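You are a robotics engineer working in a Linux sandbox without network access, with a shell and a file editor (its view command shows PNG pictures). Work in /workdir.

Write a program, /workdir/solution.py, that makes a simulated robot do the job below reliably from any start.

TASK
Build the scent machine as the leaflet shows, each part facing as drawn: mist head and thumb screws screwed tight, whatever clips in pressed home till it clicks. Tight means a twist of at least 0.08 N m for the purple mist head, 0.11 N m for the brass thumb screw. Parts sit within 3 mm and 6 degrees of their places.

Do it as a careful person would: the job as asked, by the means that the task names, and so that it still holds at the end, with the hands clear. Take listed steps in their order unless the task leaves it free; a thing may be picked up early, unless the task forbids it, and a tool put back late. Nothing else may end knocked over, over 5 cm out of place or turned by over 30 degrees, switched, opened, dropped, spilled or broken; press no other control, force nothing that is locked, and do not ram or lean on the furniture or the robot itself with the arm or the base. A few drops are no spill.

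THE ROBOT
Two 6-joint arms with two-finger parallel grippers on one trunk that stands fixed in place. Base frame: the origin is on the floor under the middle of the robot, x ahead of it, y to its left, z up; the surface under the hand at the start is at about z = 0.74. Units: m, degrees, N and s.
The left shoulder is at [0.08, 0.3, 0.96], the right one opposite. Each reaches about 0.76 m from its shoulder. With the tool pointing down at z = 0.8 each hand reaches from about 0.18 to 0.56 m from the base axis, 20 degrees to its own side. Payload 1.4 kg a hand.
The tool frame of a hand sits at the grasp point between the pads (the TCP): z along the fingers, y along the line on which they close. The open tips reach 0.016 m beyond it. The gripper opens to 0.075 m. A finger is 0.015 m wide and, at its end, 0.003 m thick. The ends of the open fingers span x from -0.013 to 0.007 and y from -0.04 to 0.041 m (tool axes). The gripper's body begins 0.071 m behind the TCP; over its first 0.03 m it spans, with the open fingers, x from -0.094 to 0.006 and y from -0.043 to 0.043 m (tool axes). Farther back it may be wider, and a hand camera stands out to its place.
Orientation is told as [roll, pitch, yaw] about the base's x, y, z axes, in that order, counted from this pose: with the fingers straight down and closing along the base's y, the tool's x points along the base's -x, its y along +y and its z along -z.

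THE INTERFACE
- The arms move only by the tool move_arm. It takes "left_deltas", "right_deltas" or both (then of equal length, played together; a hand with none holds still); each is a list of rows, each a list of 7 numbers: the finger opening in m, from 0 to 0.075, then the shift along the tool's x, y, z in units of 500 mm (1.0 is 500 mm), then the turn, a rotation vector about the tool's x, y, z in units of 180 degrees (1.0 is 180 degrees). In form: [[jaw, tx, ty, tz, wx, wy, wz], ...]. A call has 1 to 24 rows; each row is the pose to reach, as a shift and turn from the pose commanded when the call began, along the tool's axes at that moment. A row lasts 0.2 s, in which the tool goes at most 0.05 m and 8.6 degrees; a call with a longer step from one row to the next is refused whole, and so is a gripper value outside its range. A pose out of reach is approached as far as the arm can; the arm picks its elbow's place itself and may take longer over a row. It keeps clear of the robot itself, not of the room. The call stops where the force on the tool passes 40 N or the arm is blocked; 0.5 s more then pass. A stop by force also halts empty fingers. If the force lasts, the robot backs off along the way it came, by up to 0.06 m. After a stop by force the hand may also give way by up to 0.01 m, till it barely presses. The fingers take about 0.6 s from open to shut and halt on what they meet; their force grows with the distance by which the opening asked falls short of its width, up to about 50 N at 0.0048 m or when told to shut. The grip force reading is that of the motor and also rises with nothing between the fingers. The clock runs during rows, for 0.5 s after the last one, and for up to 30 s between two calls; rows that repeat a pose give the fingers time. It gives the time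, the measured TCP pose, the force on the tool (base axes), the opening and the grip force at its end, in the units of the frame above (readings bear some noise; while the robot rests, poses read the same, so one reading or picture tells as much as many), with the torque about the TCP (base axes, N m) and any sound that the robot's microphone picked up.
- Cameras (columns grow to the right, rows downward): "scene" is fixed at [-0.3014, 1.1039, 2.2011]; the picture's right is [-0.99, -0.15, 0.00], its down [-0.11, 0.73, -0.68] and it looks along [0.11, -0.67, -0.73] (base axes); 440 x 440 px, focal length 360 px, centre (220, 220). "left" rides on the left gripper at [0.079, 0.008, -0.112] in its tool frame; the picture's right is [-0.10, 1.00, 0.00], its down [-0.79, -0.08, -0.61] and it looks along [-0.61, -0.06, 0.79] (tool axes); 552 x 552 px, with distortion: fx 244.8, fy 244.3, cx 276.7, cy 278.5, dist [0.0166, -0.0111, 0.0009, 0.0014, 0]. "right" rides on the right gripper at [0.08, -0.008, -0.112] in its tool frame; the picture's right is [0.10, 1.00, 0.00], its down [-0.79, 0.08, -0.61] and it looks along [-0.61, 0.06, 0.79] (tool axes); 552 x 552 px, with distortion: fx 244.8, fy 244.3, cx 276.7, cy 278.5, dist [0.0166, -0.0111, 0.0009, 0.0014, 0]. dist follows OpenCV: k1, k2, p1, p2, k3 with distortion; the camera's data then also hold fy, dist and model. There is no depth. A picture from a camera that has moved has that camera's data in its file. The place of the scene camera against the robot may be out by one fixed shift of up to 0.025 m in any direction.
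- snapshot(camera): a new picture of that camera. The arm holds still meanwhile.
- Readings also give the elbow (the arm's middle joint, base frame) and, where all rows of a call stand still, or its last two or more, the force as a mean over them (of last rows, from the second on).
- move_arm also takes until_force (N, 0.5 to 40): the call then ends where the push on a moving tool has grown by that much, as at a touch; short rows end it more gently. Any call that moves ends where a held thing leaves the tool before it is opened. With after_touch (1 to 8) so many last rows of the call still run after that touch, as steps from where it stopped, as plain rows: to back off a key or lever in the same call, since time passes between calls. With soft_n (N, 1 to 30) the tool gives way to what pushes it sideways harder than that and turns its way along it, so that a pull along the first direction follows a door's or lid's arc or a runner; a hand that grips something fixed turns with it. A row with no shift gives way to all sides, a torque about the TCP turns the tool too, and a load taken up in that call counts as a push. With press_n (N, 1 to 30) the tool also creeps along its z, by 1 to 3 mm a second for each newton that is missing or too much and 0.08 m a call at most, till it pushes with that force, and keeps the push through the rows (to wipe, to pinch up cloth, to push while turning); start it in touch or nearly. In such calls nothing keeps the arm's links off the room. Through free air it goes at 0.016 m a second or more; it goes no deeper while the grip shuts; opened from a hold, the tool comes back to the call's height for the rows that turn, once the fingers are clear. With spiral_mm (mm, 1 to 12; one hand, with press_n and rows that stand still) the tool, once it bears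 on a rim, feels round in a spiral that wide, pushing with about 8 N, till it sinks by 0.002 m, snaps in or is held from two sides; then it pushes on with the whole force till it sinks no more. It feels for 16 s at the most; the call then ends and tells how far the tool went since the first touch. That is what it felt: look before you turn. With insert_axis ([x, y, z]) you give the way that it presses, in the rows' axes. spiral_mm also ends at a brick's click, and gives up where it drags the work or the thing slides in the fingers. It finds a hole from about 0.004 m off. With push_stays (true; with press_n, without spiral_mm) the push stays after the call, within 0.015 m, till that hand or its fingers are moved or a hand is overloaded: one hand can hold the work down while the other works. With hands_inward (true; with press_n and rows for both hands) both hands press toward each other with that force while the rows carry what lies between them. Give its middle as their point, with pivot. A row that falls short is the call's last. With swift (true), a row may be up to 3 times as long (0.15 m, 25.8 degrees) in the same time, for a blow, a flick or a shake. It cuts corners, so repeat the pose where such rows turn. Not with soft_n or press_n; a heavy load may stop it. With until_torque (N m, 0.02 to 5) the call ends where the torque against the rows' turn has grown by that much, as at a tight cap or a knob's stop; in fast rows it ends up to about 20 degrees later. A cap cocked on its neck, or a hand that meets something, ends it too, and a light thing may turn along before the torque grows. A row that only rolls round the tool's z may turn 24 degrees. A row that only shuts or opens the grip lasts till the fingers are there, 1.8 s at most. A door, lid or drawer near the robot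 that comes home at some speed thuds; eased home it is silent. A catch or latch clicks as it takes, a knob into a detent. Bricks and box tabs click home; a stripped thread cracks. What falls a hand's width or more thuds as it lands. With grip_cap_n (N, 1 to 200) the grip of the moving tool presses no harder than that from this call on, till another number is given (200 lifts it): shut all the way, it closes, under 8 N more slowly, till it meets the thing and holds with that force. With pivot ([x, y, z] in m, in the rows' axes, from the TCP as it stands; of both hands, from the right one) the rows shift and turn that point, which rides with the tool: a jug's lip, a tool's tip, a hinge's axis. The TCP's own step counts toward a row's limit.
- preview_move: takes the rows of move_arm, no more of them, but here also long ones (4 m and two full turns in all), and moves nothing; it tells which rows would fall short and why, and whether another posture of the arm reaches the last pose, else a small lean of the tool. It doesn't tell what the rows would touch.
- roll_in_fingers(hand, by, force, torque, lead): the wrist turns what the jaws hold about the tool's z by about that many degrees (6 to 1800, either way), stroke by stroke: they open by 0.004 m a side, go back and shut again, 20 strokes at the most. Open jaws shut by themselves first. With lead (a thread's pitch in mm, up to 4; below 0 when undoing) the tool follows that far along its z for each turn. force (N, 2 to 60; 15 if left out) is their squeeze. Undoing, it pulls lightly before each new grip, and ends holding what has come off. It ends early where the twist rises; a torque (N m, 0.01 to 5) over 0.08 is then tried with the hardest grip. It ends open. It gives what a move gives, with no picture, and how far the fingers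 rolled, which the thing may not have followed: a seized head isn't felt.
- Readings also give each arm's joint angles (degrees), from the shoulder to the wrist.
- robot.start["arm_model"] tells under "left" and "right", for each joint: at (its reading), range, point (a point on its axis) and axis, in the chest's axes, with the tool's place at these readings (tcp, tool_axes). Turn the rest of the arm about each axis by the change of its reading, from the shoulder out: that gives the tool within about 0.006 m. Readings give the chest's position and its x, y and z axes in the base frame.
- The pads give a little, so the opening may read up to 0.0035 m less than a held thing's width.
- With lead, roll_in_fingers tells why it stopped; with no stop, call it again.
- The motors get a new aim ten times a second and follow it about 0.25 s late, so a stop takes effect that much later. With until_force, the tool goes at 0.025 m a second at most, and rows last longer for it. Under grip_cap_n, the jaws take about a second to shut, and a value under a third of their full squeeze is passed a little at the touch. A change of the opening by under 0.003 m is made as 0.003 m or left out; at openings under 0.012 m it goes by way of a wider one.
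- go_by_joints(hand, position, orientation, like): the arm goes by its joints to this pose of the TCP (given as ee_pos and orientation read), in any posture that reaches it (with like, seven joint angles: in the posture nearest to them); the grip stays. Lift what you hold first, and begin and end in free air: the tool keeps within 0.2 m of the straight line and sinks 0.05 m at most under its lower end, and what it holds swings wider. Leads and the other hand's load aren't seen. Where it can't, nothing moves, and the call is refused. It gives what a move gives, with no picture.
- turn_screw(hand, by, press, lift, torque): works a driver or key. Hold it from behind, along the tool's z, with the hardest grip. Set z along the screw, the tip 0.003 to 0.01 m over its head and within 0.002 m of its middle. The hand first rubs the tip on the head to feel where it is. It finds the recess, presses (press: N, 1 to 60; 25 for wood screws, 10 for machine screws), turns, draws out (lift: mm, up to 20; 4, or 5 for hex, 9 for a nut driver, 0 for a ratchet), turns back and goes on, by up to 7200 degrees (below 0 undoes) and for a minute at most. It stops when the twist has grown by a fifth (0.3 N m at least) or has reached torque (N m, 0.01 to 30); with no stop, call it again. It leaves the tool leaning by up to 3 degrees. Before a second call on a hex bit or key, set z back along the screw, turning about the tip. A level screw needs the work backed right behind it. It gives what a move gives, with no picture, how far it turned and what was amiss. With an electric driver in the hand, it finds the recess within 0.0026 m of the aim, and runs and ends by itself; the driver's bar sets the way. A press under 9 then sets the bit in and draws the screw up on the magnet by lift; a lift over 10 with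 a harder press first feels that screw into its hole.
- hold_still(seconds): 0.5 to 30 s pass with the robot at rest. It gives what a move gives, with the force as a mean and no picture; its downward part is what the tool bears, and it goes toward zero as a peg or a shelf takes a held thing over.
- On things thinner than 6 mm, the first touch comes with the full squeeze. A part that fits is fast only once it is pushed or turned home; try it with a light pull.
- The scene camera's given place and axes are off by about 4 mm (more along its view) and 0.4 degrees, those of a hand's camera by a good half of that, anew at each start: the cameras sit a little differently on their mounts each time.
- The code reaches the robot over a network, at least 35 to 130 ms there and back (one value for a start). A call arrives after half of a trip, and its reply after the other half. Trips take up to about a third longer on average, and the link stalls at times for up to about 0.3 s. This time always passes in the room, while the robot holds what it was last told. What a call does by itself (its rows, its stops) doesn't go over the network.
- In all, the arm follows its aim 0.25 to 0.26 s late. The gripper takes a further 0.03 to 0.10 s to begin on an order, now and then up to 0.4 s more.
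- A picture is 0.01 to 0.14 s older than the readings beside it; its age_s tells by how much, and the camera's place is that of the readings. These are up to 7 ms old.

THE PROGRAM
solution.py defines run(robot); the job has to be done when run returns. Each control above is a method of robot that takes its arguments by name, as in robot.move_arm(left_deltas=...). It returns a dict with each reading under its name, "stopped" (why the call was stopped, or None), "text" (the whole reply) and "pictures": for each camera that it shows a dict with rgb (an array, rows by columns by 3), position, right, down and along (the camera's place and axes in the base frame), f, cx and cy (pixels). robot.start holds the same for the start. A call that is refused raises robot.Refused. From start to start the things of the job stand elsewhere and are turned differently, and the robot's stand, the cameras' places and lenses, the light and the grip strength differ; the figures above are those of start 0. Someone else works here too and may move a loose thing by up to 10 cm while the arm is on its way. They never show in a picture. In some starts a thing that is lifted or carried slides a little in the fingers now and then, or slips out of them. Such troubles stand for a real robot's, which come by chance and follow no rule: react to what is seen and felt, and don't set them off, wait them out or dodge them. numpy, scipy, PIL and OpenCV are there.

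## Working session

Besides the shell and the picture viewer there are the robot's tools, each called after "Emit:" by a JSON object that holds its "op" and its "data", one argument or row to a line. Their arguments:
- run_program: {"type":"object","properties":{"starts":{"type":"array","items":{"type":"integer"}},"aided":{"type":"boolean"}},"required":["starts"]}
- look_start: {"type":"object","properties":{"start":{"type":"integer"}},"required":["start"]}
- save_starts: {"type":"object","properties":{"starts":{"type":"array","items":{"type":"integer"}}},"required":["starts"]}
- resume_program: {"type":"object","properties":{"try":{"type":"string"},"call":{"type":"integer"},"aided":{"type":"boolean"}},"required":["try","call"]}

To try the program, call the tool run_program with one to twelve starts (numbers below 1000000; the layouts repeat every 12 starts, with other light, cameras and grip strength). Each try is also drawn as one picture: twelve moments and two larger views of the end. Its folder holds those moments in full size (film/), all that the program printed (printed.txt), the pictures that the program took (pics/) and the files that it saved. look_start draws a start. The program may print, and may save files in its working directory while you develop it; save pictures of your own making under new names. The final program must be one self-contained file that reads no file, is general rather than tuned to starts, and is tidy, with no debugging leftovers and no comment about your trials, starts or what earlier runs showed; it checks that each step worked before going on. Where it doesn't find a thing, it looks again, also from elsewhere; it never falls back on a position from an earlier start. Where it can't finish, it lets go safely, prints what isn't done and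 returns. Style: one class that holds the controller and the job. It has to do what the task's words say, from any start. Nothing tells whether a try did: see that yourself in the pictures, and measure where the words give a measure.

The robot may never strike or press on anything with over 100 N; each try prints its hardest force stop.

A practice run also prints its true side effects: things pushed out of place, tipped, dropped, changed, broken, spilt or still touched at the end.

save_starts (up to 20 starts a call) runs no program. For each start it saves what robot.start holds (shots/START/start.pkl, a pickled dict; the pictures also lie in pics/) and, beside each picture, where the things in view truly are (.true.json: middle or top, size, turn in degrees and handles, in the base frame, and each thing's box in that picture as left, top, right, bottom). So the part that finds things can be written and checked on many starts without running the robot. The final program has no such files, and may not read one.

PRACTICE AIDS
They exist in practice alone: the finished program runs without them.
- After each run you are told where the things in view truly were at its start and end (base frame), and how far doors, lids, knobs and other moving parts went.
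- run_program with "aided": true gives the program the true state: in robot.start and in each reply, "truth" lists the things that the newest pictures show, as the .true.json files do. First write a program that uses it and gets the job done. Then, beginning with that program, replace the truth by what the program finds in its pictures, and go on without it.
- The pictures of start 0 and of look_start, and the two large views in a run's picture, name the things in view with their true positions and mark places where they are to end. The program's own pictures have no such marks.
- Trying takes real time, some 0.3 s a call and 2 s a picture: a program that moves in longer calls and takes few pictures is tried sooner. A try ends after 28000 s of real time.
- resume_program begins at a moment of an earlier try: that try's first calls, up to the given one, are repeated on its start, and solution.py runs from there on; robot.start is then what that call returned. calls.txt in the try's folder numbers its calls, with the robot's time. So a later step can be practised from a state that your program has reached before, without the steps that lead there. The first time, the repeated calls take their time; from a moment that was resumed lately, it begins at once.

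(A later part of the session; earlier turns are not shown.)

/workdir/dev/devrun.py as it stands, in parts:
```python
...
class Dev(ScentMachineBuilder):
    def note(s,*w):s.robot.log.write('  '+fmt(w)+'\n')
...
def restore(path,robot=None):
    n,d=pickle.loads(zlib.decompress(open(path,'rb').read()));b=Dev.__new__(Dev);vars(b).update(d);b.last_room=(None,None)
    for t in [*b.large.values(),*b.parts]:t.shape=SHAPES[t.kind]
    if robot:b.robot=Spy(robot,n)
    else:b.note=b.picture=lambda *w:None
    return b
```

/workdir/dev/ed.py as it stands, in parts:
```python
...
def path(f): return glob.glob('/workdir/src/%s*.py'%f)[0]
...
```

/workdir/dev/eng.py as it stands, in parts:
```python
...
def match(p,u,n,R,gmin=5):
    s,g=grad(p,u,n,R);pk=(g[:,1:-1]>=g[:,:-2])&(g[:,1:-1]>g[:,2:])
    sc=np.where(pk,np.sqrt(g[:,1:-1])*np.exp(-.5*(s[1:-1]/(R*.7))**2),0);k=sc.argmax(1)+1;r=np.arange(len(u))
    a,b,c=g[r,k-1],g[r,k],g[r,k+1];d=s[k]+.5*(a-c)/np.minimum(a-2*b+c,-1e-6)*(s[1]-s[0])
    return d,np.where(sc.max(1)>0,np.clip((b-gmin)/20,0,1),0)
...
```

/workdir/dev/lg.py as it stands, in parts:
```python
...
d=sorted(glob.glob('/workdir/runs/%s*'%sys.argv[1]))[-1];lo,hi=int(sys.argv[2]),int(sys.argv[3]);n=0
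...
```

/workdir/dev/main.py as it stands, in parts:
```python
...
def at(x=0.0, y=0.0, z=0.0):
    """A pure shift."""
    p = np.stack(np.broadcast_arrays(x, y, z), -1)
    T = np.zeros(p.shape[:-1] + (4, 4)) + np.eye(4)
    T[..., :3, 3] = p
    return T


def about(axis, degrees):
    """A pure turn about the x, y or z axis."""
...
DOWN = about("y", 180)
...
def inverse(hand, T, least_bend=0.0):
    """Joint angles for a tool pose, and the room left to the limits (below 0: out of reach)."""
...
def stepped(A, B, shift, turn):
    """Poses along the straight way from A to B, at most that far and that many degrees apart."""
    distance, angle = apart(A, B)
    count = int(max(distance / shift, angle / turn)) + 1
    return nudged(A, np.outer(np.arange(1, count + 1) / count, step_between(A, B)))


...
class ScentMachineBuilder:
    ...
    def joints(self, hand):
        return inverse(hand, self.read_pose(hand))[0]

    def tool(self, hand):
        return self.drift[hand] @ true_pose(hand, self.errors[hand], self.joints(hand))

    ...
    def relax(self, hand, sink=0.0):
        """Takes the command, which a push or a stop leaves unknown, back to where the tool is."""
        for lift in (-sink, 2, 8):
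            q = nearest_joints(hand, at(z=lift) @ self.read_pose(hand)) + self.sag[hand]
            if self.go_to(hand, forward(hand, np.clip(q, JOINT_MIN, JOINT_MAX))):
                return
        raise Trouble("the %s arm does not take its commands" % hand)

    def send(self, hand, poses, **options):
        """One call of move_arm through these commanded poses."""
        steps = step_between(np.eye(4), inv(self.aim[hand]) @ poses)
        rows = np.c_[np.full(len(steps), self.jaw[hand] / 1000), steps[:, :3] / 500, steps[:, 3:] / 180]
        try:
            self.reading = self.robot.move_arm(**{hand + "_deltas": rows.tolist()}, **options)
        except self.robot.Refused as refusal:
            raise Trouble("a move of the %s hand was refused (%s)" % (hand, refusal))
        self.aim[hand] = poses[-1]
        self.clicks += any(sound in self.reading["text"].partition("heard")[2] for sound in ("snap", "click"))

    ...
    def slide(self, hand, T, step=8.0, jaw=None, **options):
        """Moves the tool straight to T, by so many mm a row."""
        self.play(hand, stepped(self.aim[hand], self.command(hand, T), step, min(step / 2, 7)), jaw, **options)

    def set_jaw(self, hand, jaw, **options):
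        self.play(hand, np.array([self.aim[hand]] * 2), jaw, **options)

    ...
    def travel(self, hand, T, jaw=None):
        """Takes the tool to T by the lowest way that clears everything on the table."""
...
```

View /workdir/pics/m.png

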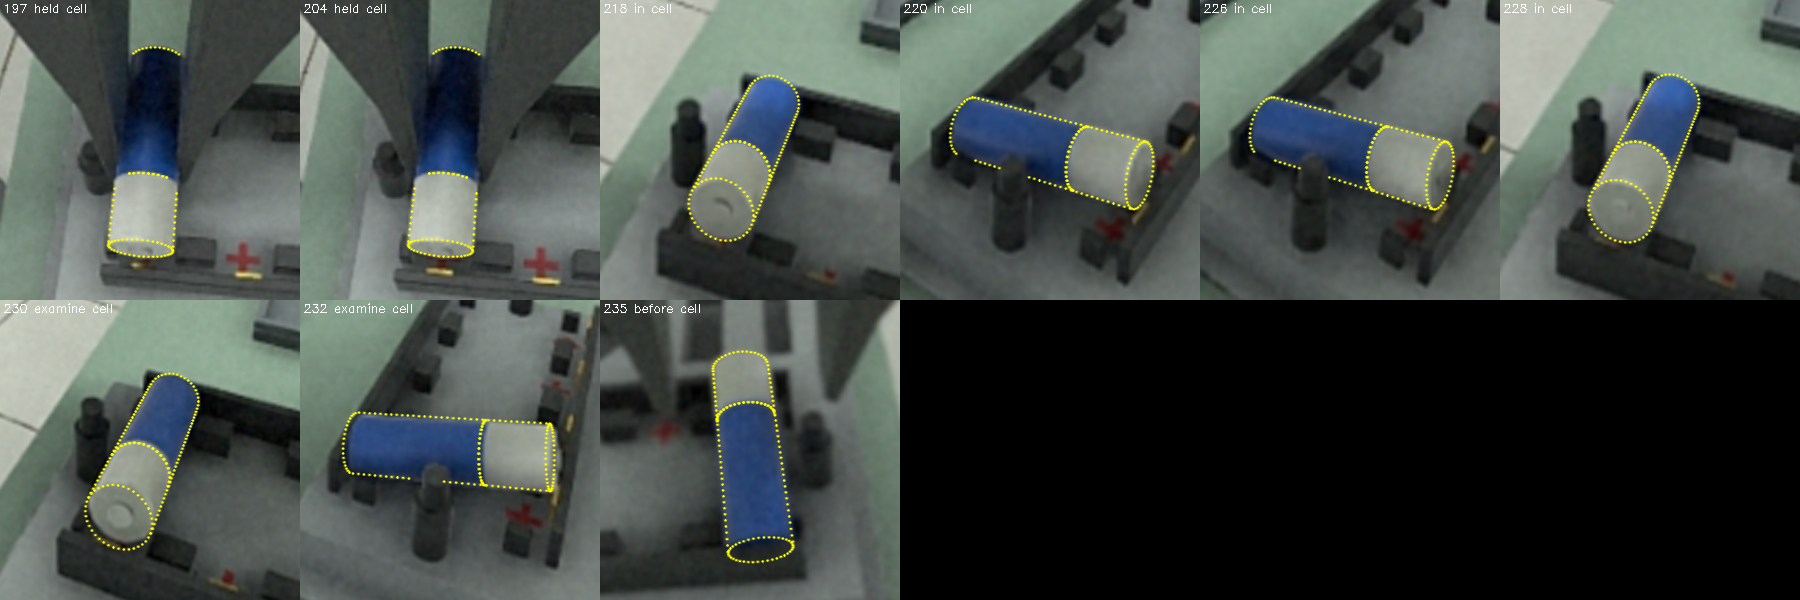

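```bash
cd /workdir/dev; python3 lg.py 041_start52 380 560 'anchor|register|spot|vote|settled|grip_cap' | cut -c1-150 | head -90
```

```text
380 held card 1.42 0.97 [ 0.05 -0.1 0.01 0.06 -0.03 0.19]
382 before card 0.96 0.71 [ 2.35 -0.04 2.06 -0.63 0.41 0.77]
394 held card 1.17 0.82 [ 1.43 0.51 0.5 -0.44 -1.33 -0.99] slid 0.99 [ 2.35 0.91 -3.6 -0.28 -6.97 -1.63]
396 held card 1.18 0.86 [ 1.53 0.41 0.85 -0.24 -0.13 -0.74]
398 held card 1.15 0.80 [ 1.43 0.39 0.4 -0.5 -1.36 -0.35]
403 held card 1.14 0.78 [ 1.46 0.39 0.37 -0.31 -1.55 -0.5 ]
409 TRUE(ch) card [ 66.5 -25.1 38. ] yaw -1 tilt 2.0
#410 t746 l {n6, press_n: 4} F[-0.4, 0.4, 1.6] w1.3 g58
410 lift [ 0.8 -4.7 8.6]
#411 t748 l {n6, press_n: 6} F[-1.0, 1.8, 4.4] w1.3 g59
411 lift [ 4.5 -9.1 7.6]
#412 t765 l {n6, press_n: 6, spiral_mm: 5} F[2.3, -0.1, 7.8] w1.3 g59 the left went: [-0.001, -0.0009, -0.0002]
412 lift [ 3.0 -12.2 8.1]
413 lift [ 4.7 -11.1 9.3]
418 held card 1.11 0.77 [ 1.47 0.41 1.04 -0.08 -0.58 -1.08] slid 1.15 [-6.01 -1.85 -6.46 2.07 -6.96 3.11]
423 held card 1.00 0.66 [ 1.48 0.52 0.58 -0.91 -0.52 -0.25] slid 1.15 [-0.74 -1.7 -3.03 1.94 -2.86 3.39]
430 held card 1.15 0.84 [-0.04 0.01 -0.05 0.21 -0.08 -0.2 ]
436 TRUE(ch) card [ 66.5 -24.1 35. ] yaw 3 tilt 3.0
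#437 t787 l {n6, press_n: 4} F[-1.8, 0.3, 5.2] w1.3 g59
437 lift [-1.5 -0.4 12.5 ]
#438 t789 l {n6, press_n: 6} F[-1.0, 0.5, 5.9] w1.3 g59
438 lift [-1.5 -0.4 11.9]
#439 t806 l {n6, press_n: 6, spiral_mm: 5} F[1.2, -2.0, 8.6] w1.3 g59 the left went: [0.0024, -0.0008, -0.0001]
439 lift [-1.1 -2.8 11.6]
440 lift [-2.1 -2.2 14.2]
442 held card 1.16 0.84 [-0.18 0.05 -0.1 0.12 -0.11 -0.25]
444 held card 1.19 0.85 [ 0.46 0.05 0.07 0.18 0.49 -0.15]
448 held card 1.21 0.86 [ 2.76 0.13 1.53 0.21 1.49 -0.16]
451 TRUE(ch) card [ 68.6 -22.2 36. ] yaw 4 tilt 1.0
#452 t817 l {n6, press_n: 4} F[5.1, -5.0, 1.8] w1.3 g58
452 lift [ 4.6 -2.1 10.4 ]
#453 t819 l {n6, press_n: 6} F[0.2, 0.1, 5.2] w1.3 g59
453 lift [ 4.6 -4.0 9.2]
#454 t836 l {n6, press_n: 6, spiral_mm: 5} F[2.5, -1.4, 9.0] w1.3 g59 the left went: [-0.0008, -0.0009, -0.0002]
454 lift [ 2.2 -7.7 9.6 ]
455 lift [ 4.4 -6.8 11.6]
457 held card 1.15 0.83 [ 2.84 0.08 1.33 -0.14 1.7 0.4 ]
459 held card 1.18 0.85 [ 2.85 0.02 1.23 -0.2 1.43 0.59]
462 held card 1.17 0.84 [ 2.8 0.07 1.36 -0.07 1.27 0.35]
463 TRUE(ch) card [ 68.6 -22.2 36. ] yaw 4 tilt 2.0
#464 t845 l {n6, press_n: 4} F[1.9, -2.4, 1.4] w1.3 g59
464 lift [ 3.4 -5.5 10.0]
#465 t847 l {n6, press_n: 6} F[-0.9, 0.0, 5.3] w1.3 g59
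465 lift [ 4.5 -7.5 9.1]
#466 t864 l {n6, press_n: 6, spiral_mm: 5} F[1.3, 0.2, 7.4] w1.3 g59 the left went: [-0.0006, -0.0009, -0.0001]
466 lift [ 2.5 -11.2 9.2]
467 lift [ 4.5 -10.9 11.5]
469 held card 1.16 0.85 [ 2.9 0.06 1.3 -0.1 1.83 0.38]
471 held card 1.21 0.87 [ 3.1 0.04 1.09 -0.16 2.03 0.53]
478 held card 1.14 0.82 [ 2.93 0.19 1.47 -0.04 1.63 -0.17] slid 1.20 [-0.1 0.02 2.56 0.5 -1.94 -0.54]
480 TRUE(ch) card [ 65.6 -21.1 36. ] yaw 4 tilt 1.0
#481 t878 l {n6, press_n: 4} F[-0.7, 2.1, 2.6] w1.3 g59
481 lift [ 2.4 -2.7 9.4]
#482 t879 l {n6, press_n: 6} F[0.0, 1.4, 5.1] w1.3 g58
482 lift [ 4.6 -5.3 8.8]
#483 t896 l {n6, press_n: 6, spiral_mm: 5} F[1.0, -0.3, 6.9] w1.3 g59 the left went: [-0.0008, -0.0009, -0.0001]
483 lift [ 3.2 -8.4 9.6]
484 lift [ 5.1 -8.0 11.5]
486 held card 1.15 0.85 [ 3.05 0.06 1.19 -0.09 2.18 0.35]
486 TROUBLE the card does not go in
489 held card 1.19 0.87 [ 3.01 0.07 1.29 -0.06 1.93 0.3 ]
#493 t912 l {n6, press_n: 4} F[-1.4, -1.0, 1.8] w1.3 g59
#494 t914 l {n6, press_n: 4} F[-1.1, -0.3, 3.6] w1.3 g59
501 examine card [(0.45, 0.28, ([ 2.47, -6.86, 0.86, 0.61, 5.13, 0.88])), (0.86, 0.52, ([ 7.31, -24.91, -14.58, 88.74, 17.21, 10.65]))]
501 plan card 6.4 left right 50.0 [ 0. 13. -6.5] tilts 4.4 90.0 [inf, 13.9, inf, inf, 6.4]
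504 before card 1.18 0.71 [ 0.41 2.27 -0.24 3.2 4.12 -10.05]
513 held card 1.37 0.93 [ 2.71 -0.23 -3.34 2.56 3.79 -1.29]
513 handover 2.9 [460. -50. 150.] [ 0. -0.7 -0.7] [ 0.4 0.7 -0.5] 50.00
517 held card 1.40 0.89 [ 2.31 -0.22 -2.76 2.68 4.55 -1.25]
519 before card 0.97 0.66 [-1.22 1.13 0.3 1.25 -2.15 -0.06]
528 held card 0.96 0.66 [-1.76 0.33 2.35 -0.39 0.05 -0.12]
530 held card 0.98 0.64 [-1.76 0.32 2.57 -0.46 0.54 -0.14]
532 held card 0.99 0.62 [-1.84 0.37 2.7 -0.42 0.07 -0.36]
539 held card 0.98 0.62 [-1.86 0.38 2.89 -0.45 0.21 -0.64]
542 TRUE(ch) card [ 65.6 -23.1 39. ] yaw 0 tilt 1.0
#543 t990 r {n6, press_n: 4} F[-1.0, -0.4, 4.4] w49.0 g41
543 lift [1.6 0.9 8.3]
#544 t992 r {n6, press_n: 6} F[-1.6, -0.6, 6.2] w49.0 g41
544 lift [1.5 1.3 7.9]
#545 t1009 r {n6, press_n: 6, spiral_mm: 5} F[1.3, 2.8, 8.4] w49.0 g41 the right went: [0.0032, 0.0012, 0.0002]
545 lift [5.7 0.4 8.2]
546 lift [5.2 1.5 9.6]
548 held card 0.98 0.62 [-1.3 0.35 2.15 -0.14 0.39 -0.64]
550 held card 1.00 0.63 [-1.65 0.37 2.78 -0.28 0.62 -0.76]
553 held card 0.98 0.61 [-1.71 0.39 2.66 -0.26 0.16 -0.75]
555 TRUE(ch) card [ 65.6 -22.1 38. ] yaw 0 tilt 1.0
#556 t1019 r {n6, press_n: 4} F[-0.7, -0.4, 3.0] w49.0 g41
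556 lift [-1.4 0.3 6.3]
#557 t1021 r {n6, press_n: 6} F[-2.0, -2.7, 6.4] w49.0 g41
557 lift [-1.0 0.1 4.3]
```

```bash
cd /workdir/dev; f() { sed -n "/^#$2 /,/^#$3 /p" ../runs/041_start$1/log.txt | grep -vE 'snap|anchor' | sed -E "s/ +/ /g; s/'//g; s/move_arm //; s/(left|right)_deltas: /n/" | cut -c1-260; }; grep 'plan card' ../runs/041_start49/log.txt; f 49 515 530; echo; f 49 884 893; echo; f 50 126 134
```

```text
  plan card 10.79 bold right left 50.00 [ 0.   11.7  -2.14] tilts 6.00 70.00 [inf, inf, inf, 14.2, 10.8]
  plan card 9.36 bold left right 50.00 [ 0.   7.  -6.5] tilts 3.57 90.00 [inf, 14.9, inf, inf, 9.4]
  plan card 13.95 bold right left 38.00 [17.04 12.73 -0.  ] tilts 20.22 90.00 [inf, 18.2, inf, 17.0, 15.9, 13.9]
#515 t887 l {n3} F[-1.7, 2.0, -1.6] w1.3 g55 
 register 4 0.83 866.42 [ 0.54 -0.86 1.28 -0.07 0.03 0.22]
 held card 1.20 0.82 [-0.51 -0.15 -0.62 0.43 -0.34 -0.16]
#517 t888 l {n2} F[-6.7, 7.6, 0.2] w1.3 g56 
 register 1 0.85 880.12 [-1.02 -0.49 -0.42 0.06 0.03 -0.13]
#519 t889 l {n2} F[2.1, -1.9, 0.3] w1.3 g56 
#521 t890 l {n2} F[0.4, -0.7, 0.1] w1.3 g56 
 held card 0.96 0.67 [-0.82 -0.71 -0.9 1.15 -0.68 0.57] slid 1.11 [-0.83 0.43 -1.01 -0.31 -1.95 -0.84]
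#522 t893 l {n9} F[4.0, -2.6, 4.2] w1.3 g56 
#523 t895 l {n9} F[-1.0, 3.2, 6.5] w1.3 g56 
 TROUBLE the left hand did not get through its move (None)
#524 t896 go_by_joints r {} F[-0.4, 0.7, 0.1] w59.9 g0 
#525 t897 go_by_joints l {} F[-4.6, 5.4, -0.4] w1.3 g56 
#527 t898 l {n2} F[-1.1, 2.3, 0.3] w1.3 g55 
#529 t899 l {n2} F[5.0, -4.8, 1.2] w1.3 g56 
 held card 1.21 0.82 [-0.2 -0.03 -0.08 0.47 -0.37 -0.28] slid 1.23 [ 3.97 0.02 -6.56 0.4 5.34 0.62]
#530 t902 l {n11} F[6.3, -7.2, 1.4] w1.3 g55 

#884 t1437 l {n6, press_n: 6} F[-2.4, 2.6, 6.4] w1.3 g60 
 lift [ 1.28 0.53 18.04]
#885 t1454 l {n6, press_n: 6, spiral_mm: 5} F[-6.5, 7.2, 5.8] w1.3 g60 left hand out of reach, approached as far as the arm can: row 6 (row 6: the arm cant take that pose from this posture; short by 0.0 m and 0.0 degrees) | the left went: [0.0003, 0.0014, -0.0
 lift [ 3.43 2.6 16.03]
#886 t1455 go_by_joints l {} F[5.4, -4.9, 0.2] w1.3 g60 
 lift [ 4.74 4. 19.67]
#887 t1456 l {n4} F[1.9, -0.3, 0.2] w1.3 g60 
 register 4 0.81 896.07 [ 2.44 1.55 1.44 -0.01 -0.08 0.4 ]
 held card 1.17 0.80 [-1.45 -0.02 -0.3 0.13 -1.64 -0.18]
#889 t1457 l {n1} F[-5.6, 7.8, 0.1] w1.3 g60 
 register 1 0.26 868.03 [ 0.27 -0.33 0.13 0.18 0.47 -0.07]
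 register 6 0.84 891.82 [-2.36 -1.41 -0.99 0.15 0.14 -0.22]
 held card 1.18 0.82 [-1.75 -0.02 -0.16 0.07 -2.58 -0.06]
#891 t1461 l {n16} F[-1.8, 3.7, 7.4] w1.3 g61 
#892 t1463 l {n7} F[-0.6, 2.5, 8.6] w1.3 g60 
 TROUBLE the left hand did not get through its move (None)
 EXC Traceback (most recent call last):
 File "/workdir/dev/devrun.py", line 51, in go
 for step in STEPS[max(first,0):last]:s.complete(step)
 ~~~~~~~~~~^^^^^^
 File "/workdir/dev/devrun.py", line 47, in complete
 k=[x is step for x in STEPS].index(True);s.save(s%d%k);s.note(STEP,k,step.kind);super().complete(step);s.note(DONE,k,step.kind)
 ~~~~~~~~~~~~~~~~^^^^^^
 File "/workdir/dev/main.py", line 2231, in complete
 raise Trouble("the %s could not be fitted" % step.kind)
main.Trouble: the card could not be fitted


#126 t280 l {n2, grip_cap_n: 45} F[0.1, -0.6, -0.4] w11.4 g45 
#127 t281 l {n5} F[-2.0, 1.4, -4.4] w11.4 g45 
#128 t283 l {n4} F[1.3, 0.1, -5.4] w11.4 g44 
#129 t284 l {n3} F[-6.6, 3.1, -5.7] w11.4 g45 
#131 t286 l {n2} F[-9.5, 5.2, -6.6] w11.4 g45 
 TROUBLE the left hand did not get through its move (None)
#132 t286 go_by_joints r {} F[0.6, -0.6, 0.4] w74.9 g0 
#133 t287 go_by_joints l {} F[-1.4, -0.1, -4.6] w11.4 g45 
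#134 t289 l {n6} F[2.0, -1.4, -4.4] w11.4 g44 
```

```bash
cd /workdir/dev; for s in 49 50 51 52; do echo == $s; sed -n '/STEP 4 card/,/DONE 4/p' ../runs/041_start$s/log.txt | python3 -c "
import sys,re
o='';last=''
for l in sys.stdin:
    l=re.sub(r' +',' ',l.strip());m=re.match(r'#(\d+) \S+ \S+ (.) .* w([-\d.]+)',l)
    if m:last=m.group(2)+m.group(3)
    if l.startswith('plan card'):o+='\n'+l[5:32]
    if l.startswith('TRUE(ch)'):o+=' '+last+re.sub(r'TRUE\(ch\) card |yaw|tilt|\.0','',l)
    if 'heard' in l:o+=' SNAP'
    if l.startswith('TROUBLE') and 'get through' not in l:o+=' -> '+l[16:]
print(o)"; done; python3 lg.py 041_start53 100 222 'anchor|register|spot|vote|settled|held|examine' | cut -c1-200 | head -40
```

```text
== 49

card 10.79 bold right left  l1.3[ 65.51 -23.63 41. ]  4  16 l1.3[ 65.65 -21.63 41. ]  5  16 l1.3[ 67.72 -20.77 40. ]  4  15
card 9.36 bold left right 5 r1.3[ 74.7 -21.26 38. ]  -2  10 r1.3[ 76.69 -21.4 39. ]  -2  10 r1.3[ 70.43 -24.97 34. ]  -2  2 r1.3[ 77.83 -19.48 37. ]  -2  6 r1.3[ 76.62 -22.4 37. ]  -2  5 ->  does not go in r74.7[ 79.2 -28.59 20. ]  33  90
card 13.95 bold right left  l1.3[ 65.52 -19.79 42. ]  3  19 l1.3[ 67.43 -20.96 41. ]  3  18 l1.3[ 66.52 -19.87 41. ]  2  17 l1.3[ 65.44 -20.78 41. ]  3  16
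== 50

card 7.08 right left 38.00  ->  cannot be put in as it is held
card 9.48 bold left right 5 r1.5[ 79.76 -20.61 38. ]  -2  9 r1.5[ 80.75 -20.68 35. ]  -2  2 r1.5[ 79.83 -19.62 35. ]  -2  2 r1.5[ 81.12 -25.17 35. ]  -3  2 r1.5[ 78.13 -24.9 38. ]  -3  8 ->  does not go in
card 13.12 bold right left  l48.6[ 669 -24.85 38. ]  -1  0 SNAP l74.9[ 659 -24.77 26. ]  -1  2
== 51

card 10.79 bold right left  ->  cannot be put in as it is held
card 6.43 left right 50.00  r49.0[ 64.59 -24.13 38. ]  0  1 r49.0[ 65.61 -23.15 38. ]  -1  1 r49.0[ 67.64 -21.18 39. ]  0  1 r49.0[ 66.62 -22.17 38. ]  0  1 r49.0[ 67.62 -22.18 37. ]  0  2 ->  does not go in
card 10.88 bold right left  -> ers shut to 0 mm on the card
card 14.20 bold right None  ->  has to be taken in another way
card 11.97 bold right left  l1.4[ 59.62 -224 39. ]  2  10 ->  cannot be put in as it is held
card 7.47 left right 50.00  r49.0[ 65.61 -23.15 35. ]  0  2 r48.6[686 2.81 28. ]  -2  44 ->  is not in the fingers as it should be
card 12.48 bold right left  l1.4[ 65.61 -23.15 38. ]  2  1 l1.4[ 66.61 -23.17 37. ]  2  1 l1.4[ 64.59 -24.13 38. ]  2  2 l1.4[ 65.61 -23.15 38. ]  2  1 l1.4[ 65.64 -21.15 38. ]  2  1 ->  does not go in
card 6.72 left right 50.00  r49.0[ 65.61 -23.15 34. ]  0  1 SNAP r74.9[ 65.61 -23.15 27. ]  0  2
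== 52

card 11.51 bold right left  l1.3[ 66.57 -25.17 38. ]  -1  2 l1.3[ 66.59 -24.17 35. ]  3  3 l1.3[ 68.62 -22.2 36. ]  4  1 l1.3[ 68.62 -22.2 36. ]  4  2 l1.3[ 65.64 -21.15 36. ]  4  1 ->  does not go in
card 6.42 left right 50.00  r49.0[ 65.61 -23.15 39. ]  0  1 r49.0[ 65.62 -22.15 38. ]  0  1 SNAP r74.9[ 66.59 -24.17 26. ]  0  2
157 stand [302.6] 28.63
157 plan 58.2 right 1558 [430. -80. 0. 0. 0. -90.]
165 before cell 1.28 0.91 [ 1.25 3.74 0.48 -0.08 -0.41 -0.27]
#171 t360 r {n2, grip_cap_n: 45} F[-1.3, 0.0, 0.7] w13.3 g44
#174 t364 r {n6, press_n: 4} F[0.1, 0.1, 1.2] w13.3 g44
184 before mist head 1.18 0.72 [-0.6 0.93 -1.43 0.09 -0.81 -0.03]
#189 t390 r {n2, grip_cap_n: 45} F[2.5, 0.7, 1.4] w28.3 g42
#195 t397 r {n6, press_n: 4} F[-2.5, -2.7, 1.5] w28.3 g41
#196 t398 r {n6, press_n: 4} F[-1.4, -0.7, 3.1] w28.3 g41
#197 t400 r {n6, press_n: 4} F[-1.6, -0.4, 4.5] w28.3 g41
202 before chassis 1.19 0.79 [-0.66 0.21 -0.15 0.06 -0.18 -0.13]
#207 t414 r {n2, grip_cap_n: 45} F[-8.3, -2.7, -0.9] w11.5 g44
```

```bash
cd /workdir/dev; python3 lg.py 041_start51 1625 1760 'anchor|spot|vote|settled|examine|grip_cap' | cut -c1-150 | head -48;  python3 lg.py 041_start51 2040 2100 'anchor|spot|vote|settled|examine|grip_cap|held' | cut -c1-150 | head -30
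```

```text
1625 register 3 0.83 878.88 [-0.06 -0.29 0.07 0.17 -0.33 -0.24]
1627 register 3 0.76 434.70 [ 0.85 -0.6 -0.45 0.19 -0.15 0.15]
1627 is_in mist head 1.13 0.67 [ 0.59 0.53 -2.07 0.24 -0.6 -6.96]
1627 TRUE(ch) mist head [68.4 24.8 64. ] yaw 6 tilt 0.0
1627 DONE 12 mist head
1627 CHECKPOINT s13 call 1627 clock 2778 real 2350 cpu 204
1627 STEP 13 cover
1632 large cover (0.9246771201549957, ([ 0.27, 0.18, -1.87, -0.24, -0.25, 0.1]))
1632 plan cover 2.2 left left 14.7 [-8.8 -5. 96.7] tilts 30.2 30.0 [2.2, 12.3, inf, inf]
1634 register 5 0.61 888.16 [-2.87 -5.19 4.08 -0.66 0.12 0.1 ]
1635 register 1.00 0.67 847.60 [ 0.02 -0.06 -0.09 -0.01 0. -0.02]
1637 before cover 1.04 0.84 [ 0.44 2.12 0.67 0.27 -0.54 -0.03]
1646 held cover 0.92 0.75 [-0.27 0.18 0.06 -0.06 -0.04 0.18]
1648 held cover 0.91 0.85 [-0.14 0.29 -0. -0.13 0.02 0.19]
1650 held cover 0.93 0.86 [-0.14 0.3 0. -0.14 0.03 0.19]
1652 held cover 0.93 0.86 [-0.12 0.31 0.01 -0.14 0.03 0.19]
1652 TRUE(ch) cover [ 1.9 -1.0 138. ] yaw 0 tilt 1.0
#1653 t2817 l {n6, press_n: 4} F[1.9, -2.0, -1.8] w15.8 g45
#1654 t2818 l {n6, press_n: 4} F[0.4, 0.0, -3.4] w15.8 g46
#1655 t2820 l {n6, press_n: 4} F[1.5, -2.2, -1.1] w15.8 g45
#1656 t2822 l {n6, press_n: 4} F[-0.1, 1.0, -2.2] w15.8 g45
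#1657 t2824 l {n6, press_n: 4} F[-0.7, 1.5, 1.1] w15.8 g45
#1658 t2826 l {n6, press_n: 4} F[1.9, -0.9, 4.3] w15.8 g46
1658 lift [ 2.3 -4.5 15.3]
#1659 t2827 l {n6, press_n: 6} F[0.7, 0.1, 4.2] w15.8 g45
1659 lift [ 3.5 -3.8 15.0]
#1660 t2844 l {n6, press_n: 6, spiral_mm: 5} F[1.9, 2.2, 7.4] w15.8 g46 the left went: [0.0, -0.0013, 0.0]
1660 lift [ 1.5 -8.2 14.9]
1661 lift [ 0.0 -5.1 17.1]
1663 held cover 0.90 0.85 [ 1.82 0.67 -1.45 -0.27 1.39 0.42]
1665 held cover 0.91 0.86 [ 1.82 0.7 -1.46 -0.29 1.38 0.41]
1669 held cover 0.92 0.87 [ 1.84 0.71 -1.46 -0.3 1.38 0.41]
1669 TRUE(ch) cover [ 3.9 -3.0 140. ] yaw -1 tilt 1.0
#1670 t2857 l {n6, press_n: 4} F[0.1, -1.1, -2.1] w15.8 g45
#1671 t2859 l {n6, press_n: 4} F[1.4, -1.5, -2.4] w15.8 g46
#1672 t2861 l {n6, press_n: 4} F[0.6, -0.7, -2.1] w15.8 g46
#1673 t2863 l {n6, press_n: 4} F[-2.2, 1.4, -2.4] w15.8 g46
#1674 t2865 l {n6, press_n: 4} F[-0.3, -0.3, 1.5] w15.8 g46
#1675 t2866 l {n6, press_n: 4} F[-0.6, -0.2, 2.9] w15.8 g45
1675 lift [ 3.5 -3.6 15.7]
#1676 t2868 l {n6, press_n: 6} F[0.2, 1.0, 4.5] w15.8 g46
1676 lift [ 3.7 -3.8 15.3]
#1677 t2885 l {n6, press_n: 6, spiral_mm: 5} F[-1.0, 0.8, 5.5] w15.8 g45 the left went: [-0.0003, 0.0002, -0.0005]
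1677 lift [ 2.0 -8.1 14.3]
1678 lift [ 1.4 -7.1 17.0]
1680 held cover 0.87 0.83 [ 3.64 0.82 -2.88 -0.53 2.62 0.08]
1682 held cover 0.90 0.85 [ 3.63 0.83 -2.86 -0.53 2.62 0.08]
1689 held cover 0.92 0.86 [ 3.62 0.85 -2.85 -0.54 2.63 0.08]
2047 TRUE(ch) cover [ 2.9 -2.0 138. ] yaw 0 tilt 1.0
#2048 t3596 l {n6, press_n: 4} F[1.6, -1.7, -2.1] w15.8 g40
#2049 t3598 l {n6, press_n: 4} F[6.1, -6.3, -0.8] w15.8 g40
#2050 t3600 l {n6, press_n: 4} F[0.9, -0.4, -1.6] w15.8 g40
#2051 t3602 l {n6, press_n: 4} F[-0.2, -0.6, -1.7] w15.8 g40
#2052 t3604 l {n6, press_n: 4} F[-0.2, 0.0, 1.2] w15.8 g40
2052 lift [ 3.5 -2.8 15.9]
#2053 t3606 l {n6, press_n: 6} F[5.3, -2.9, 3.0] w15.8 g40
2053 lift [ 2.9 -3.9 15.8]
#2054 t3622 l {n6, press_n: 6, spiral_mm: 5} F[0.4, 4.4, 8.4] w15.8 g41 the left went: [0.0002, -0.0018, 0.0002]
2054 lift [ 1. -5.1 14.9]
2055 lift [ 0.1 -1.8 17.5]
2062 TRUE(ch) cover [ 2.9 -4.0 137. ] yaw 0 tilt 1.0
#2063 t3634 l {n6, press_n: 4} F[0.8, -2.5, -2.4] w15.8 g40
#2064 t3635 l {n6, press_n: 4} F[2.1, -2.5, -2.3] w15.8 g41
#2065 t3637 l {n6, press_n: 4} F[1.3, -1.8, -1.7] w15.8 g40
#2066 t3639 l {n6, press_n: 4} F[4.9, -5.5, -1.8] w15.8 g40
#2067 t3641 l {n6, press_n: 4} F[0.2, -0.8, 1.8] w15.8 g40
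#2068 t3643 l {n6, press_n: 4} F[1.0, -1.4, 3.1] w15.8 g41
2068 lift [ 4.4 -3.3 15.4]
#2069 t3645 l {n6, press_n: 6} F[1.8, -1.4, 5.3] w15.8 g40
2069 lift [ 4.6 -3.6 15.1]
#2070 t3661 l {n6, press_n: 6, spiral_mm: 5} F[0.6, 3.2, 8.0] w15.8 g41 the left went: [0.0004, -0.0015, 0.0]
2070 lift [ 2.3 -8.0 14.6]
2071 lift [ 4.2 -5.4 17.1]
2077 TRUE(ch) cover [ 0.9 -5.0 137. ] yaw 0 tilt 1.0
#2078 t3672 l {n6, press_n: 4} F[1.1, -0.7, -1.8] w15.8 g40
#2079 t3674 l {n6, press_n: 4} F[1.2, -2.4, -2.5] w15.8 g40
#2080 t3676 l {n6, press_n: 4} F[1.0, -0.7, -2.0] w15.8 g40
#2081 t3677 l {n6, press_n: 4} F[-0.7, -0.2, -1.4] w15.8 g40
```

```bash
cd /workdir/dev; f() { sed -n "/^#$2 /,/^#$3 /p" ../runs/041_start$1/log.txt | grep -vE 'snap|anchor|vote|spot' | sed -E "s/ +/ /g; s/'//g; s/move_arm //; s/(left|right)_deltas: /n/" | cut -c1-170; }; f 53 186 222; ls ../runs/041_start53/film | head -20; python3 lg.py 041_start53 180 214 '.' >/dev/null
```

```text
#186 t387 r {n3} F[-4.0, -1.7, 1.6] w46.0 g0 
#187 t388 r {n4} F[1.2, -0.1, 1.1] w46.0 g0 
#188 t389 r {n1} F[-2.4, -1.5, 0.5] w46.0 g0 
 settled [-0.39 0.15 -1.52 -0.07 0.32 -0.04]
#189 t390 r {n2, grip_cap_n: 45} F[2.5, 0.7, 1.4] w28.3 g42 
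#190 t392 r {n6} F[-1.0, -1.0, -1.9] w28.3 g42 
#192 t394 r {n2} F[0.3, 0.1, -1.4] w28.3 g42 
#194 t395 r {n2} F[0.0, -0.3, 0.6] w28.3 g42 
 held mist head 0.90 0.51 [-1.04 0.08 -0.85 0.03 0.91 -0.1 ] slid 1.01 [-3.66 0.3 2.33 -0.6 -1.12 0.03]
#195 t397 r {n6, press_n: 4} F[-2.5, -2.7, 1.5] w28.3 g41 
#196 t398 r {n6, press_n: 4} F[-1.4, -0.7, 3.1] w28.3 g41 
#197 t400 r {n6, press_n: 4} F[-1.6, -0.4, 4.5] w28.3 g41 
#198 t401 go_by_joints r {} F[-1.9, -0.3, -0.2] w28.3 g42 
#199 t402 r {n2} F[0.0, -0.4, 1.7] w40.3 g0 
#200 t404 r {n6} F[-0.2, -0.4, -0.3] w40.3 g0 
#201 t408 r {n17} F[-1.6, 0.5, -0.2] w30.1 g0 
 before chassis 1.19 0.79 [-0.66 0.21 -0.15 0.06 -0.18 -0.13]
#203 t409 r {n1} F[3.9, 1.5, -0.1] w30.1 g0 
#204 t410 r {n3} F[2.1, 0.9, 0.8] w30.1 g0 
#205 t412 r {n5} F[2.5, 1.6, -0.1] w30.1 g0 
#206 t413 r {n1} F[-0.6, -0.1, 0.5] w30.1 g0 
 settled [-0.14 0.39 -1.99 -0.07 0.33 -0.01]
#207 t414 r {n2, grip_cap_n: 45} F[-8.3, -2.7, -0.9] w11.5 g44 
#208 t416 r {n5} F[6.3, 2.8, -3.5] w11.5 g44 
#209 t417 r {n3} F[2.8, 1.8, -5.2] w11.5 g44 
#210 t418 r {n3} F[-8.6, -3.3, -6.0] w11.5 g44 
#212 t420 r {n2} F[9.4, 3.5, -5.8] w11.5 g44 
#214 t421 r {n2} F[1.3, -0.3, -3.9] w11.5 g44 
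 held chassis 0.50 0.25 [ 1.22 0.58 -0.47 -0.68 0.37 0.31] slid 0.79 [ 7.46 -2.6 1.5 0.36 4.87 2.66]
#215 t425 r {n19} F[-0.4, 0.6, 0.4] w0.0 g41 stopped in row 11 (right hand): the held thing left the tool
 TROUBLE the right hand did not get through its move (stopped in row 11 (right hand): the held thing left the tool; the commanded pose is now the measured one)
#216 t426 go_by_joints l {} F[0.1, 0.6, 0.2] w75.0 g0 
#217 t427 go_by_joints r {} F[0.5, -0.3, -1.5] w0.0 g40 
#218 t428 r {n2} F[0.9, 0.9, -0.3] w9.9 g0 
#219 t429 r {n5} F[-1.3, -0.6, -0.8] w9.9 g0 
#220 t431 r {n4} F[1.8, -0.1, 0.4] w75.0 g0 
#222 t435 r {n18} F[-1.6, -2.3, -0.4] w75.0 g0 
00_0s.png
01_39s.png
02_118s.png
03_193s.png
04_308s.png
05_439s.png
06_687s.png
07_948s.png
08_1168s.png
09_1366s.png
10_1687s.png
11_1880s.png
```

View /workdir/pics/m.png

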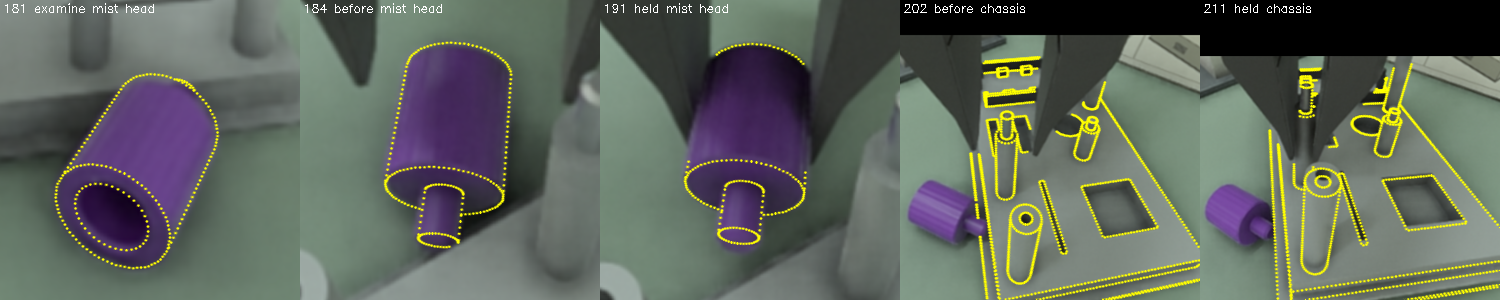

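```bash
cd /workdir/dev; python3 lg.py 041_start52 700 931 'anchor|spot|vote|settled|register|press_n|lift|TRUE' | sed -E 's/\(\[[^]]*\]\)//g' | cut -c1-130 | head -40; python3 - <<'E'
import glob,cv2,numpy as np
F=[f for f in sorted(glob.glob('/workdir/runs/041_start52/c/*.png')) if 735<=int(f.split('/')[-1][:4])<=931]
F=F[:10]+F[-8:]
F+=[f for f in sorted(glob.glob('/workdir/runs/041_start50/c/*.png')) if 850<=int(f.split('/')[-1][:4])<=938][:9]
ims=[cv2.resize(cv2.imread(f),(200,200)) for f in F]
while len(ims)%9:ims.append(ims[0]*0)
cv2.imwrite('/workdir/pics/m.png',np.vstack([np.hstack(ims[i:i+9]) for i in range(0,len(ims),9)]))
E
python3 - <<'E'
import re
L=open('/workdir/runs/041_start50/log.txt').read()
L=L[L.index('STEP 9 pump'):]
for l in L.split('\n'):
    if re.match(r'  (plan|held|before|examine|TROU|hand)',l):print(re.sub(r' +',' ',l)[:150])
    if 'no way' in l:break
E
```

```text
711 is_in filter 1.15 0.89 [ 0.74 0.52 -0.85 -0.27 -1.29 -1.2 ]
711 DONE 6 filter
711 CHECKPOINT s7 call 711 clock 1310 real 1240 cpu 136
711 STEP 7 fan
715 examine fan [(0.5, 0.37, ), (0.45, 0.28, )]
719 examine fan [(0.38, 0.25, ), (0.46, 0.28, )]
723 examine fan [(0.14, 0.07, ), (0.37, 0.22, )]
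727 examine fan [(0.69, 0.47, ), (0.59, 0.38, )]
742 examine fan [(0.57, 0.45, ), (0.64, 0.42, )]
742 plan fan 8.1 bold right left 40 [ -0. -13. -13.5] tilts 9.5 90.0 [inf, 22.1, 12.3, 15.9, 8.2]
744 before fan 0.52 0.41 [-0.37 -2.71 2.38 -2.66 -1.13 -3.58]
744 TROUBLE the fan is not where it was
752 examine fan [(0.55, 0.38, ), (0.59, 0.41, )]
757 examine fan [(0.11, 0.12, ), (0.21, 0.15, )]
762 examine fan [(0.11, 0.1, ), (0.27, 0.12, )]
766 examine fan [(0.53, 0.38, ), (0.48, 0.28, )]
781 examine fan [(0.43, 0.36, ), (0.5, 0.35, )]
785 examine fan [(0.45, 0.35, ), (0.51, 0.32, )]
789 examine fan [(0.71, 0.47, ), (0.66, 0.44, )]
789 plan fan 9.7 bold right left 40 [ -0. -10.5 -8.6] tilts 7.0 80.0 [inf, inf, inf, 17.5, 9.8]
791 before fan 0.60 0.50 [-0.05 -1.62 0.26 2.3 0.05 0.9 ]
#798 t1519 r {n2, grip_cap_n: 45} F[-1.0, -2.0, 4.8] w6.8 g45
798 TROUBLE the fingers shut to 7 mm on the fan
806 examine fan [(0.7, 0.43, ), (0.63, 0.38, )]
806 plan fan 10.2 bold right left 40 [ 0. 10.5 -15.3] tilts 7.5 100.0 [inf, inf, 12.8, 17.9, 10.2]
808 before fan 0.62 0.44 [ 0.85 1.15 -0.01 0.39 -1.83 -1.02]
#812 t1542 r {n2, grip_cap_n: 45} F[-1.5, -1.2, 2.5] w0.0 g19
812 TROUBLE the fingers shut to 0 mm on the fan
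820 examine fan [(0.59, 0.41, ), (0.52, 0.34, )]
824 examine fan [(0.41, 0.31, ), (0.48, 0.34, )]
828 examine fan [(0.21, 0.2, ), (0.31, 0.16, )]
833 examine fan [(0.04, 0.04, )]
849 examine fan [(0.29, 0.23, ), (0.28, 0.15, )]
853 examine fan [(0.44, 0.3, ), (0.37, 0.3, )]
857 examine fan [(0.55, 0.49, ), (0.53, 0.4, )]
921 examine fan [(0.83, 0.67, ), (0.7, 0.55, )]
921 plan fan 3.5 left left 40 [-0. 2.6 18.6] tilts 55.6 10.0 [3.5, 13.7, inf, inf]
923 before fan 0.03 0.05 [-0.09 -0.62 -0.13 0.09 0.07 -0.2 ]
923 TROUBLE the fan is not where it was
931 examine fan [(0.4, 0.32, ), (0.31, 0.19, )]
 examine pump [(0.57, 0.54, ([ 0.01, -0.42, -0.18, 0.01, 1.86, -1.63])), (0.61, 0.55, ([ 0.02, -0.39, -0.2 , -2.24, 2.86, -110.35]))]
 plan pump 1.47 right right 27 [ 2.69 0. 14.63] tilts 7.59 10.00 [8.0, 13.6, 1.5, 12.0]
 before pump 0.93 0.79 [-0.12 -0.92 -0.42 -1.27 -3.74 0.74]
 held pump 0.50 0.54 [-1.51 0.06 0.6 0.11 -0.26 -0.02]
 held pump 0.51 0.59 [-2.56 0.3 2.87 -0.11 3.15 -0.02] slid 0.53 [-3.17 0.33 3.85 -0.08 3.12 0.05]
 TROUBLE the pump cannot be put in as it is held
 examine pump [(0.71, 0.64, ([-0.53, 2.72, 2.07, -2.13, -0.83, -0.76])), (0.74, 0.62, ([ -0.72, 3.32, 2.41, -1.01, -0.54, -17.63]))]
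 plan pump 1.60 right right 27 [ 2.69 0. 14.63] tilts 8.95 10.00 [8.7, 14.3, 1.6, 12.1]
 before pump 0.55 0.58 [-0.96 0.54 0.35 3.02 1.6 0.41]
 TROUBLE the pump is not where it was
 examine pump [(0.72, 0.66, ([ 0.74, 2.52, -0.61, 0.95, 0.41, -3.71])), (0.75, 0.66, ([ 0.71, 2.41, -0.48, 1.05, -0.41, -95.58]))]
 plan pump 1.63 right right 27 [-2.69 0. 14.63] tilts 9.95 10.00 [9.1, 14.2, 1.6, 12.1]
 before pump 0.76 0.73 [-0.29 -1.92 -0.07 1.12 -2.63 1.16]
 held pump 0.49 0.61 [-1.68 0.31 1.88 -0.82 3.22 0.18]
 held pump 0.63 0.64 [-1.34 0.24 1.13 -0.51 3.78 0.11]
 held pump 0.67 0.71 [-1.9 0.29 2.11 -0.59 4.03 0.04]
 held pump 0.73 0.75 [-2.16 0.28 2.59 -0.49 4.35 -0.03]
 examine tube [(0.02, 0.02, ([-0.44, -1.31, -0.23, -0.37, -1.42, 0.52]))]
 examine tube [(0.14, 0.09, ([-1.83, -0.72, -0.01, 0.4 , -2.5 , 1.34]))]
 plan tube inf bold left left 14.00 [ 1.5 0. 17.5] tilts 86.01 180.00 [inf, inf, inf, inf]
 TROUBLE there is no way to take the tube
```

View /workdir/pics/m.png

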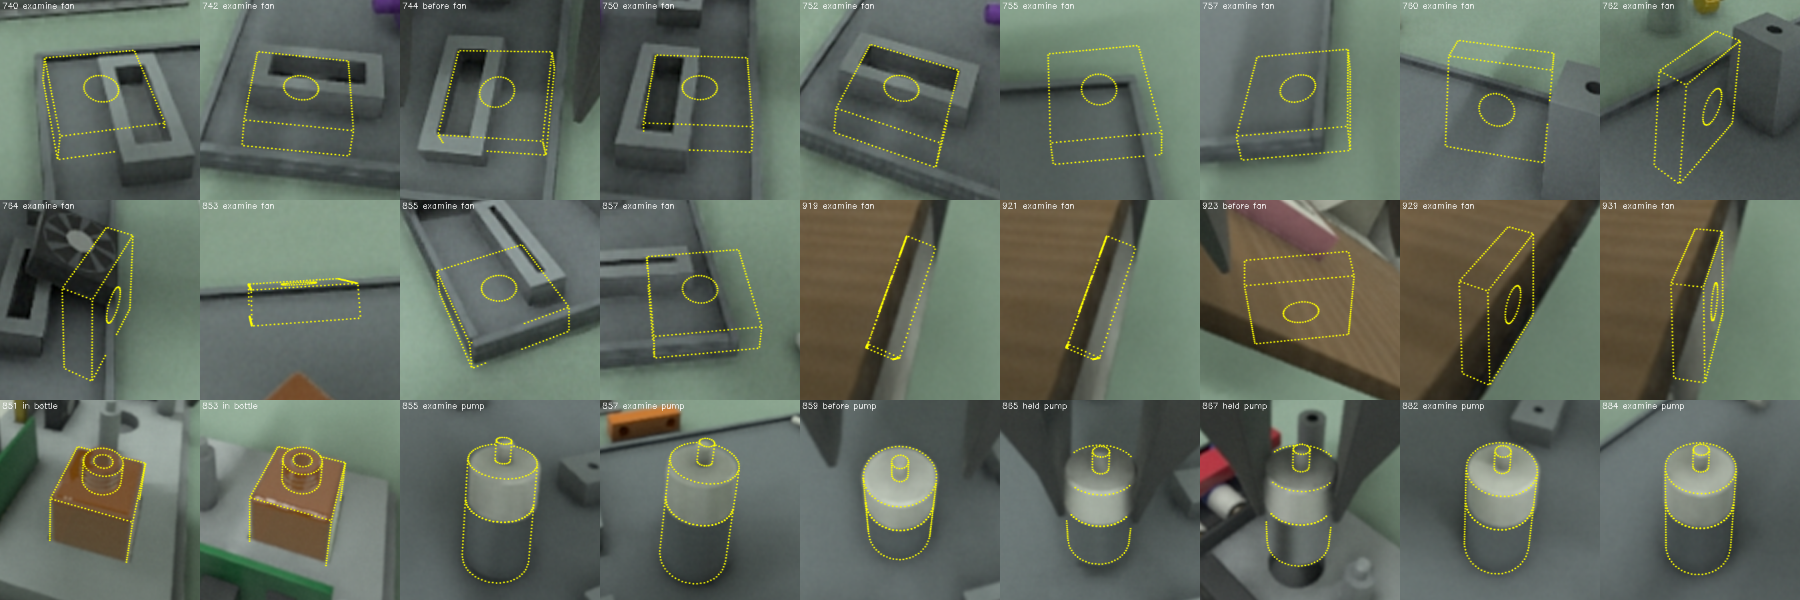

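```bash
cd /workdir; grep CHECKPOINT runs/041_start48/log.txt
cat > solution.py <<'E'
import sys;sys.path.insert(0,'/workdir/dev')
from devrun import *
def run(robot):
    b=restore('/workdir/runs/041_start48/ck_s0.pkl',robot);D=[]
    def rec(h):
        D.append((h,inverse(h,b.aim[h])[0],b.joints(h),np.array(b.reading[h+'_force']),np.array(b.reading[h+'_torque'])))
    for h,x,y,yaw,pitch,roll in(('right',520,-150,20,0,0),('right',560,-100,20,40,0),('right',520,-150,60,10,35),('left',540,-20,-30,30,0)):
        T=at(x,y,18)@about('z',yaw)@about('y',-pitch)@about('x',roll)@DOWN
        b.set_jaw(h,0,grip_cap_n=15)
        try:b.travel(h,at(z=8)@T)
        except Trouble as e:b.note('T',e);continue
        A=b.aim[h];rec(h)
        for d in((0,0,-8),(0,0,-16),(0,0,-26),(0,0,-36),(8,0,-36),(-8,0,-36),(0,8,-36),(0,-8,-36),(0,0,-20),(0,0,0)):
            b.send(h,stepped(b.aim[h],at(*d)@A,6,5));rec(h)
        b.relax(h);b.slide(h,at(z=30)@b.tool(h))
    pickle.dump(D,open('/workdir/dev/stiff.pkl','wb'))
E
```

```text
  CHECKPOINT stock call 93 clock 165 real 153 cpu 28
  CHECKPOINT s0 call 125 clock 262 real 335 cpu 79
```

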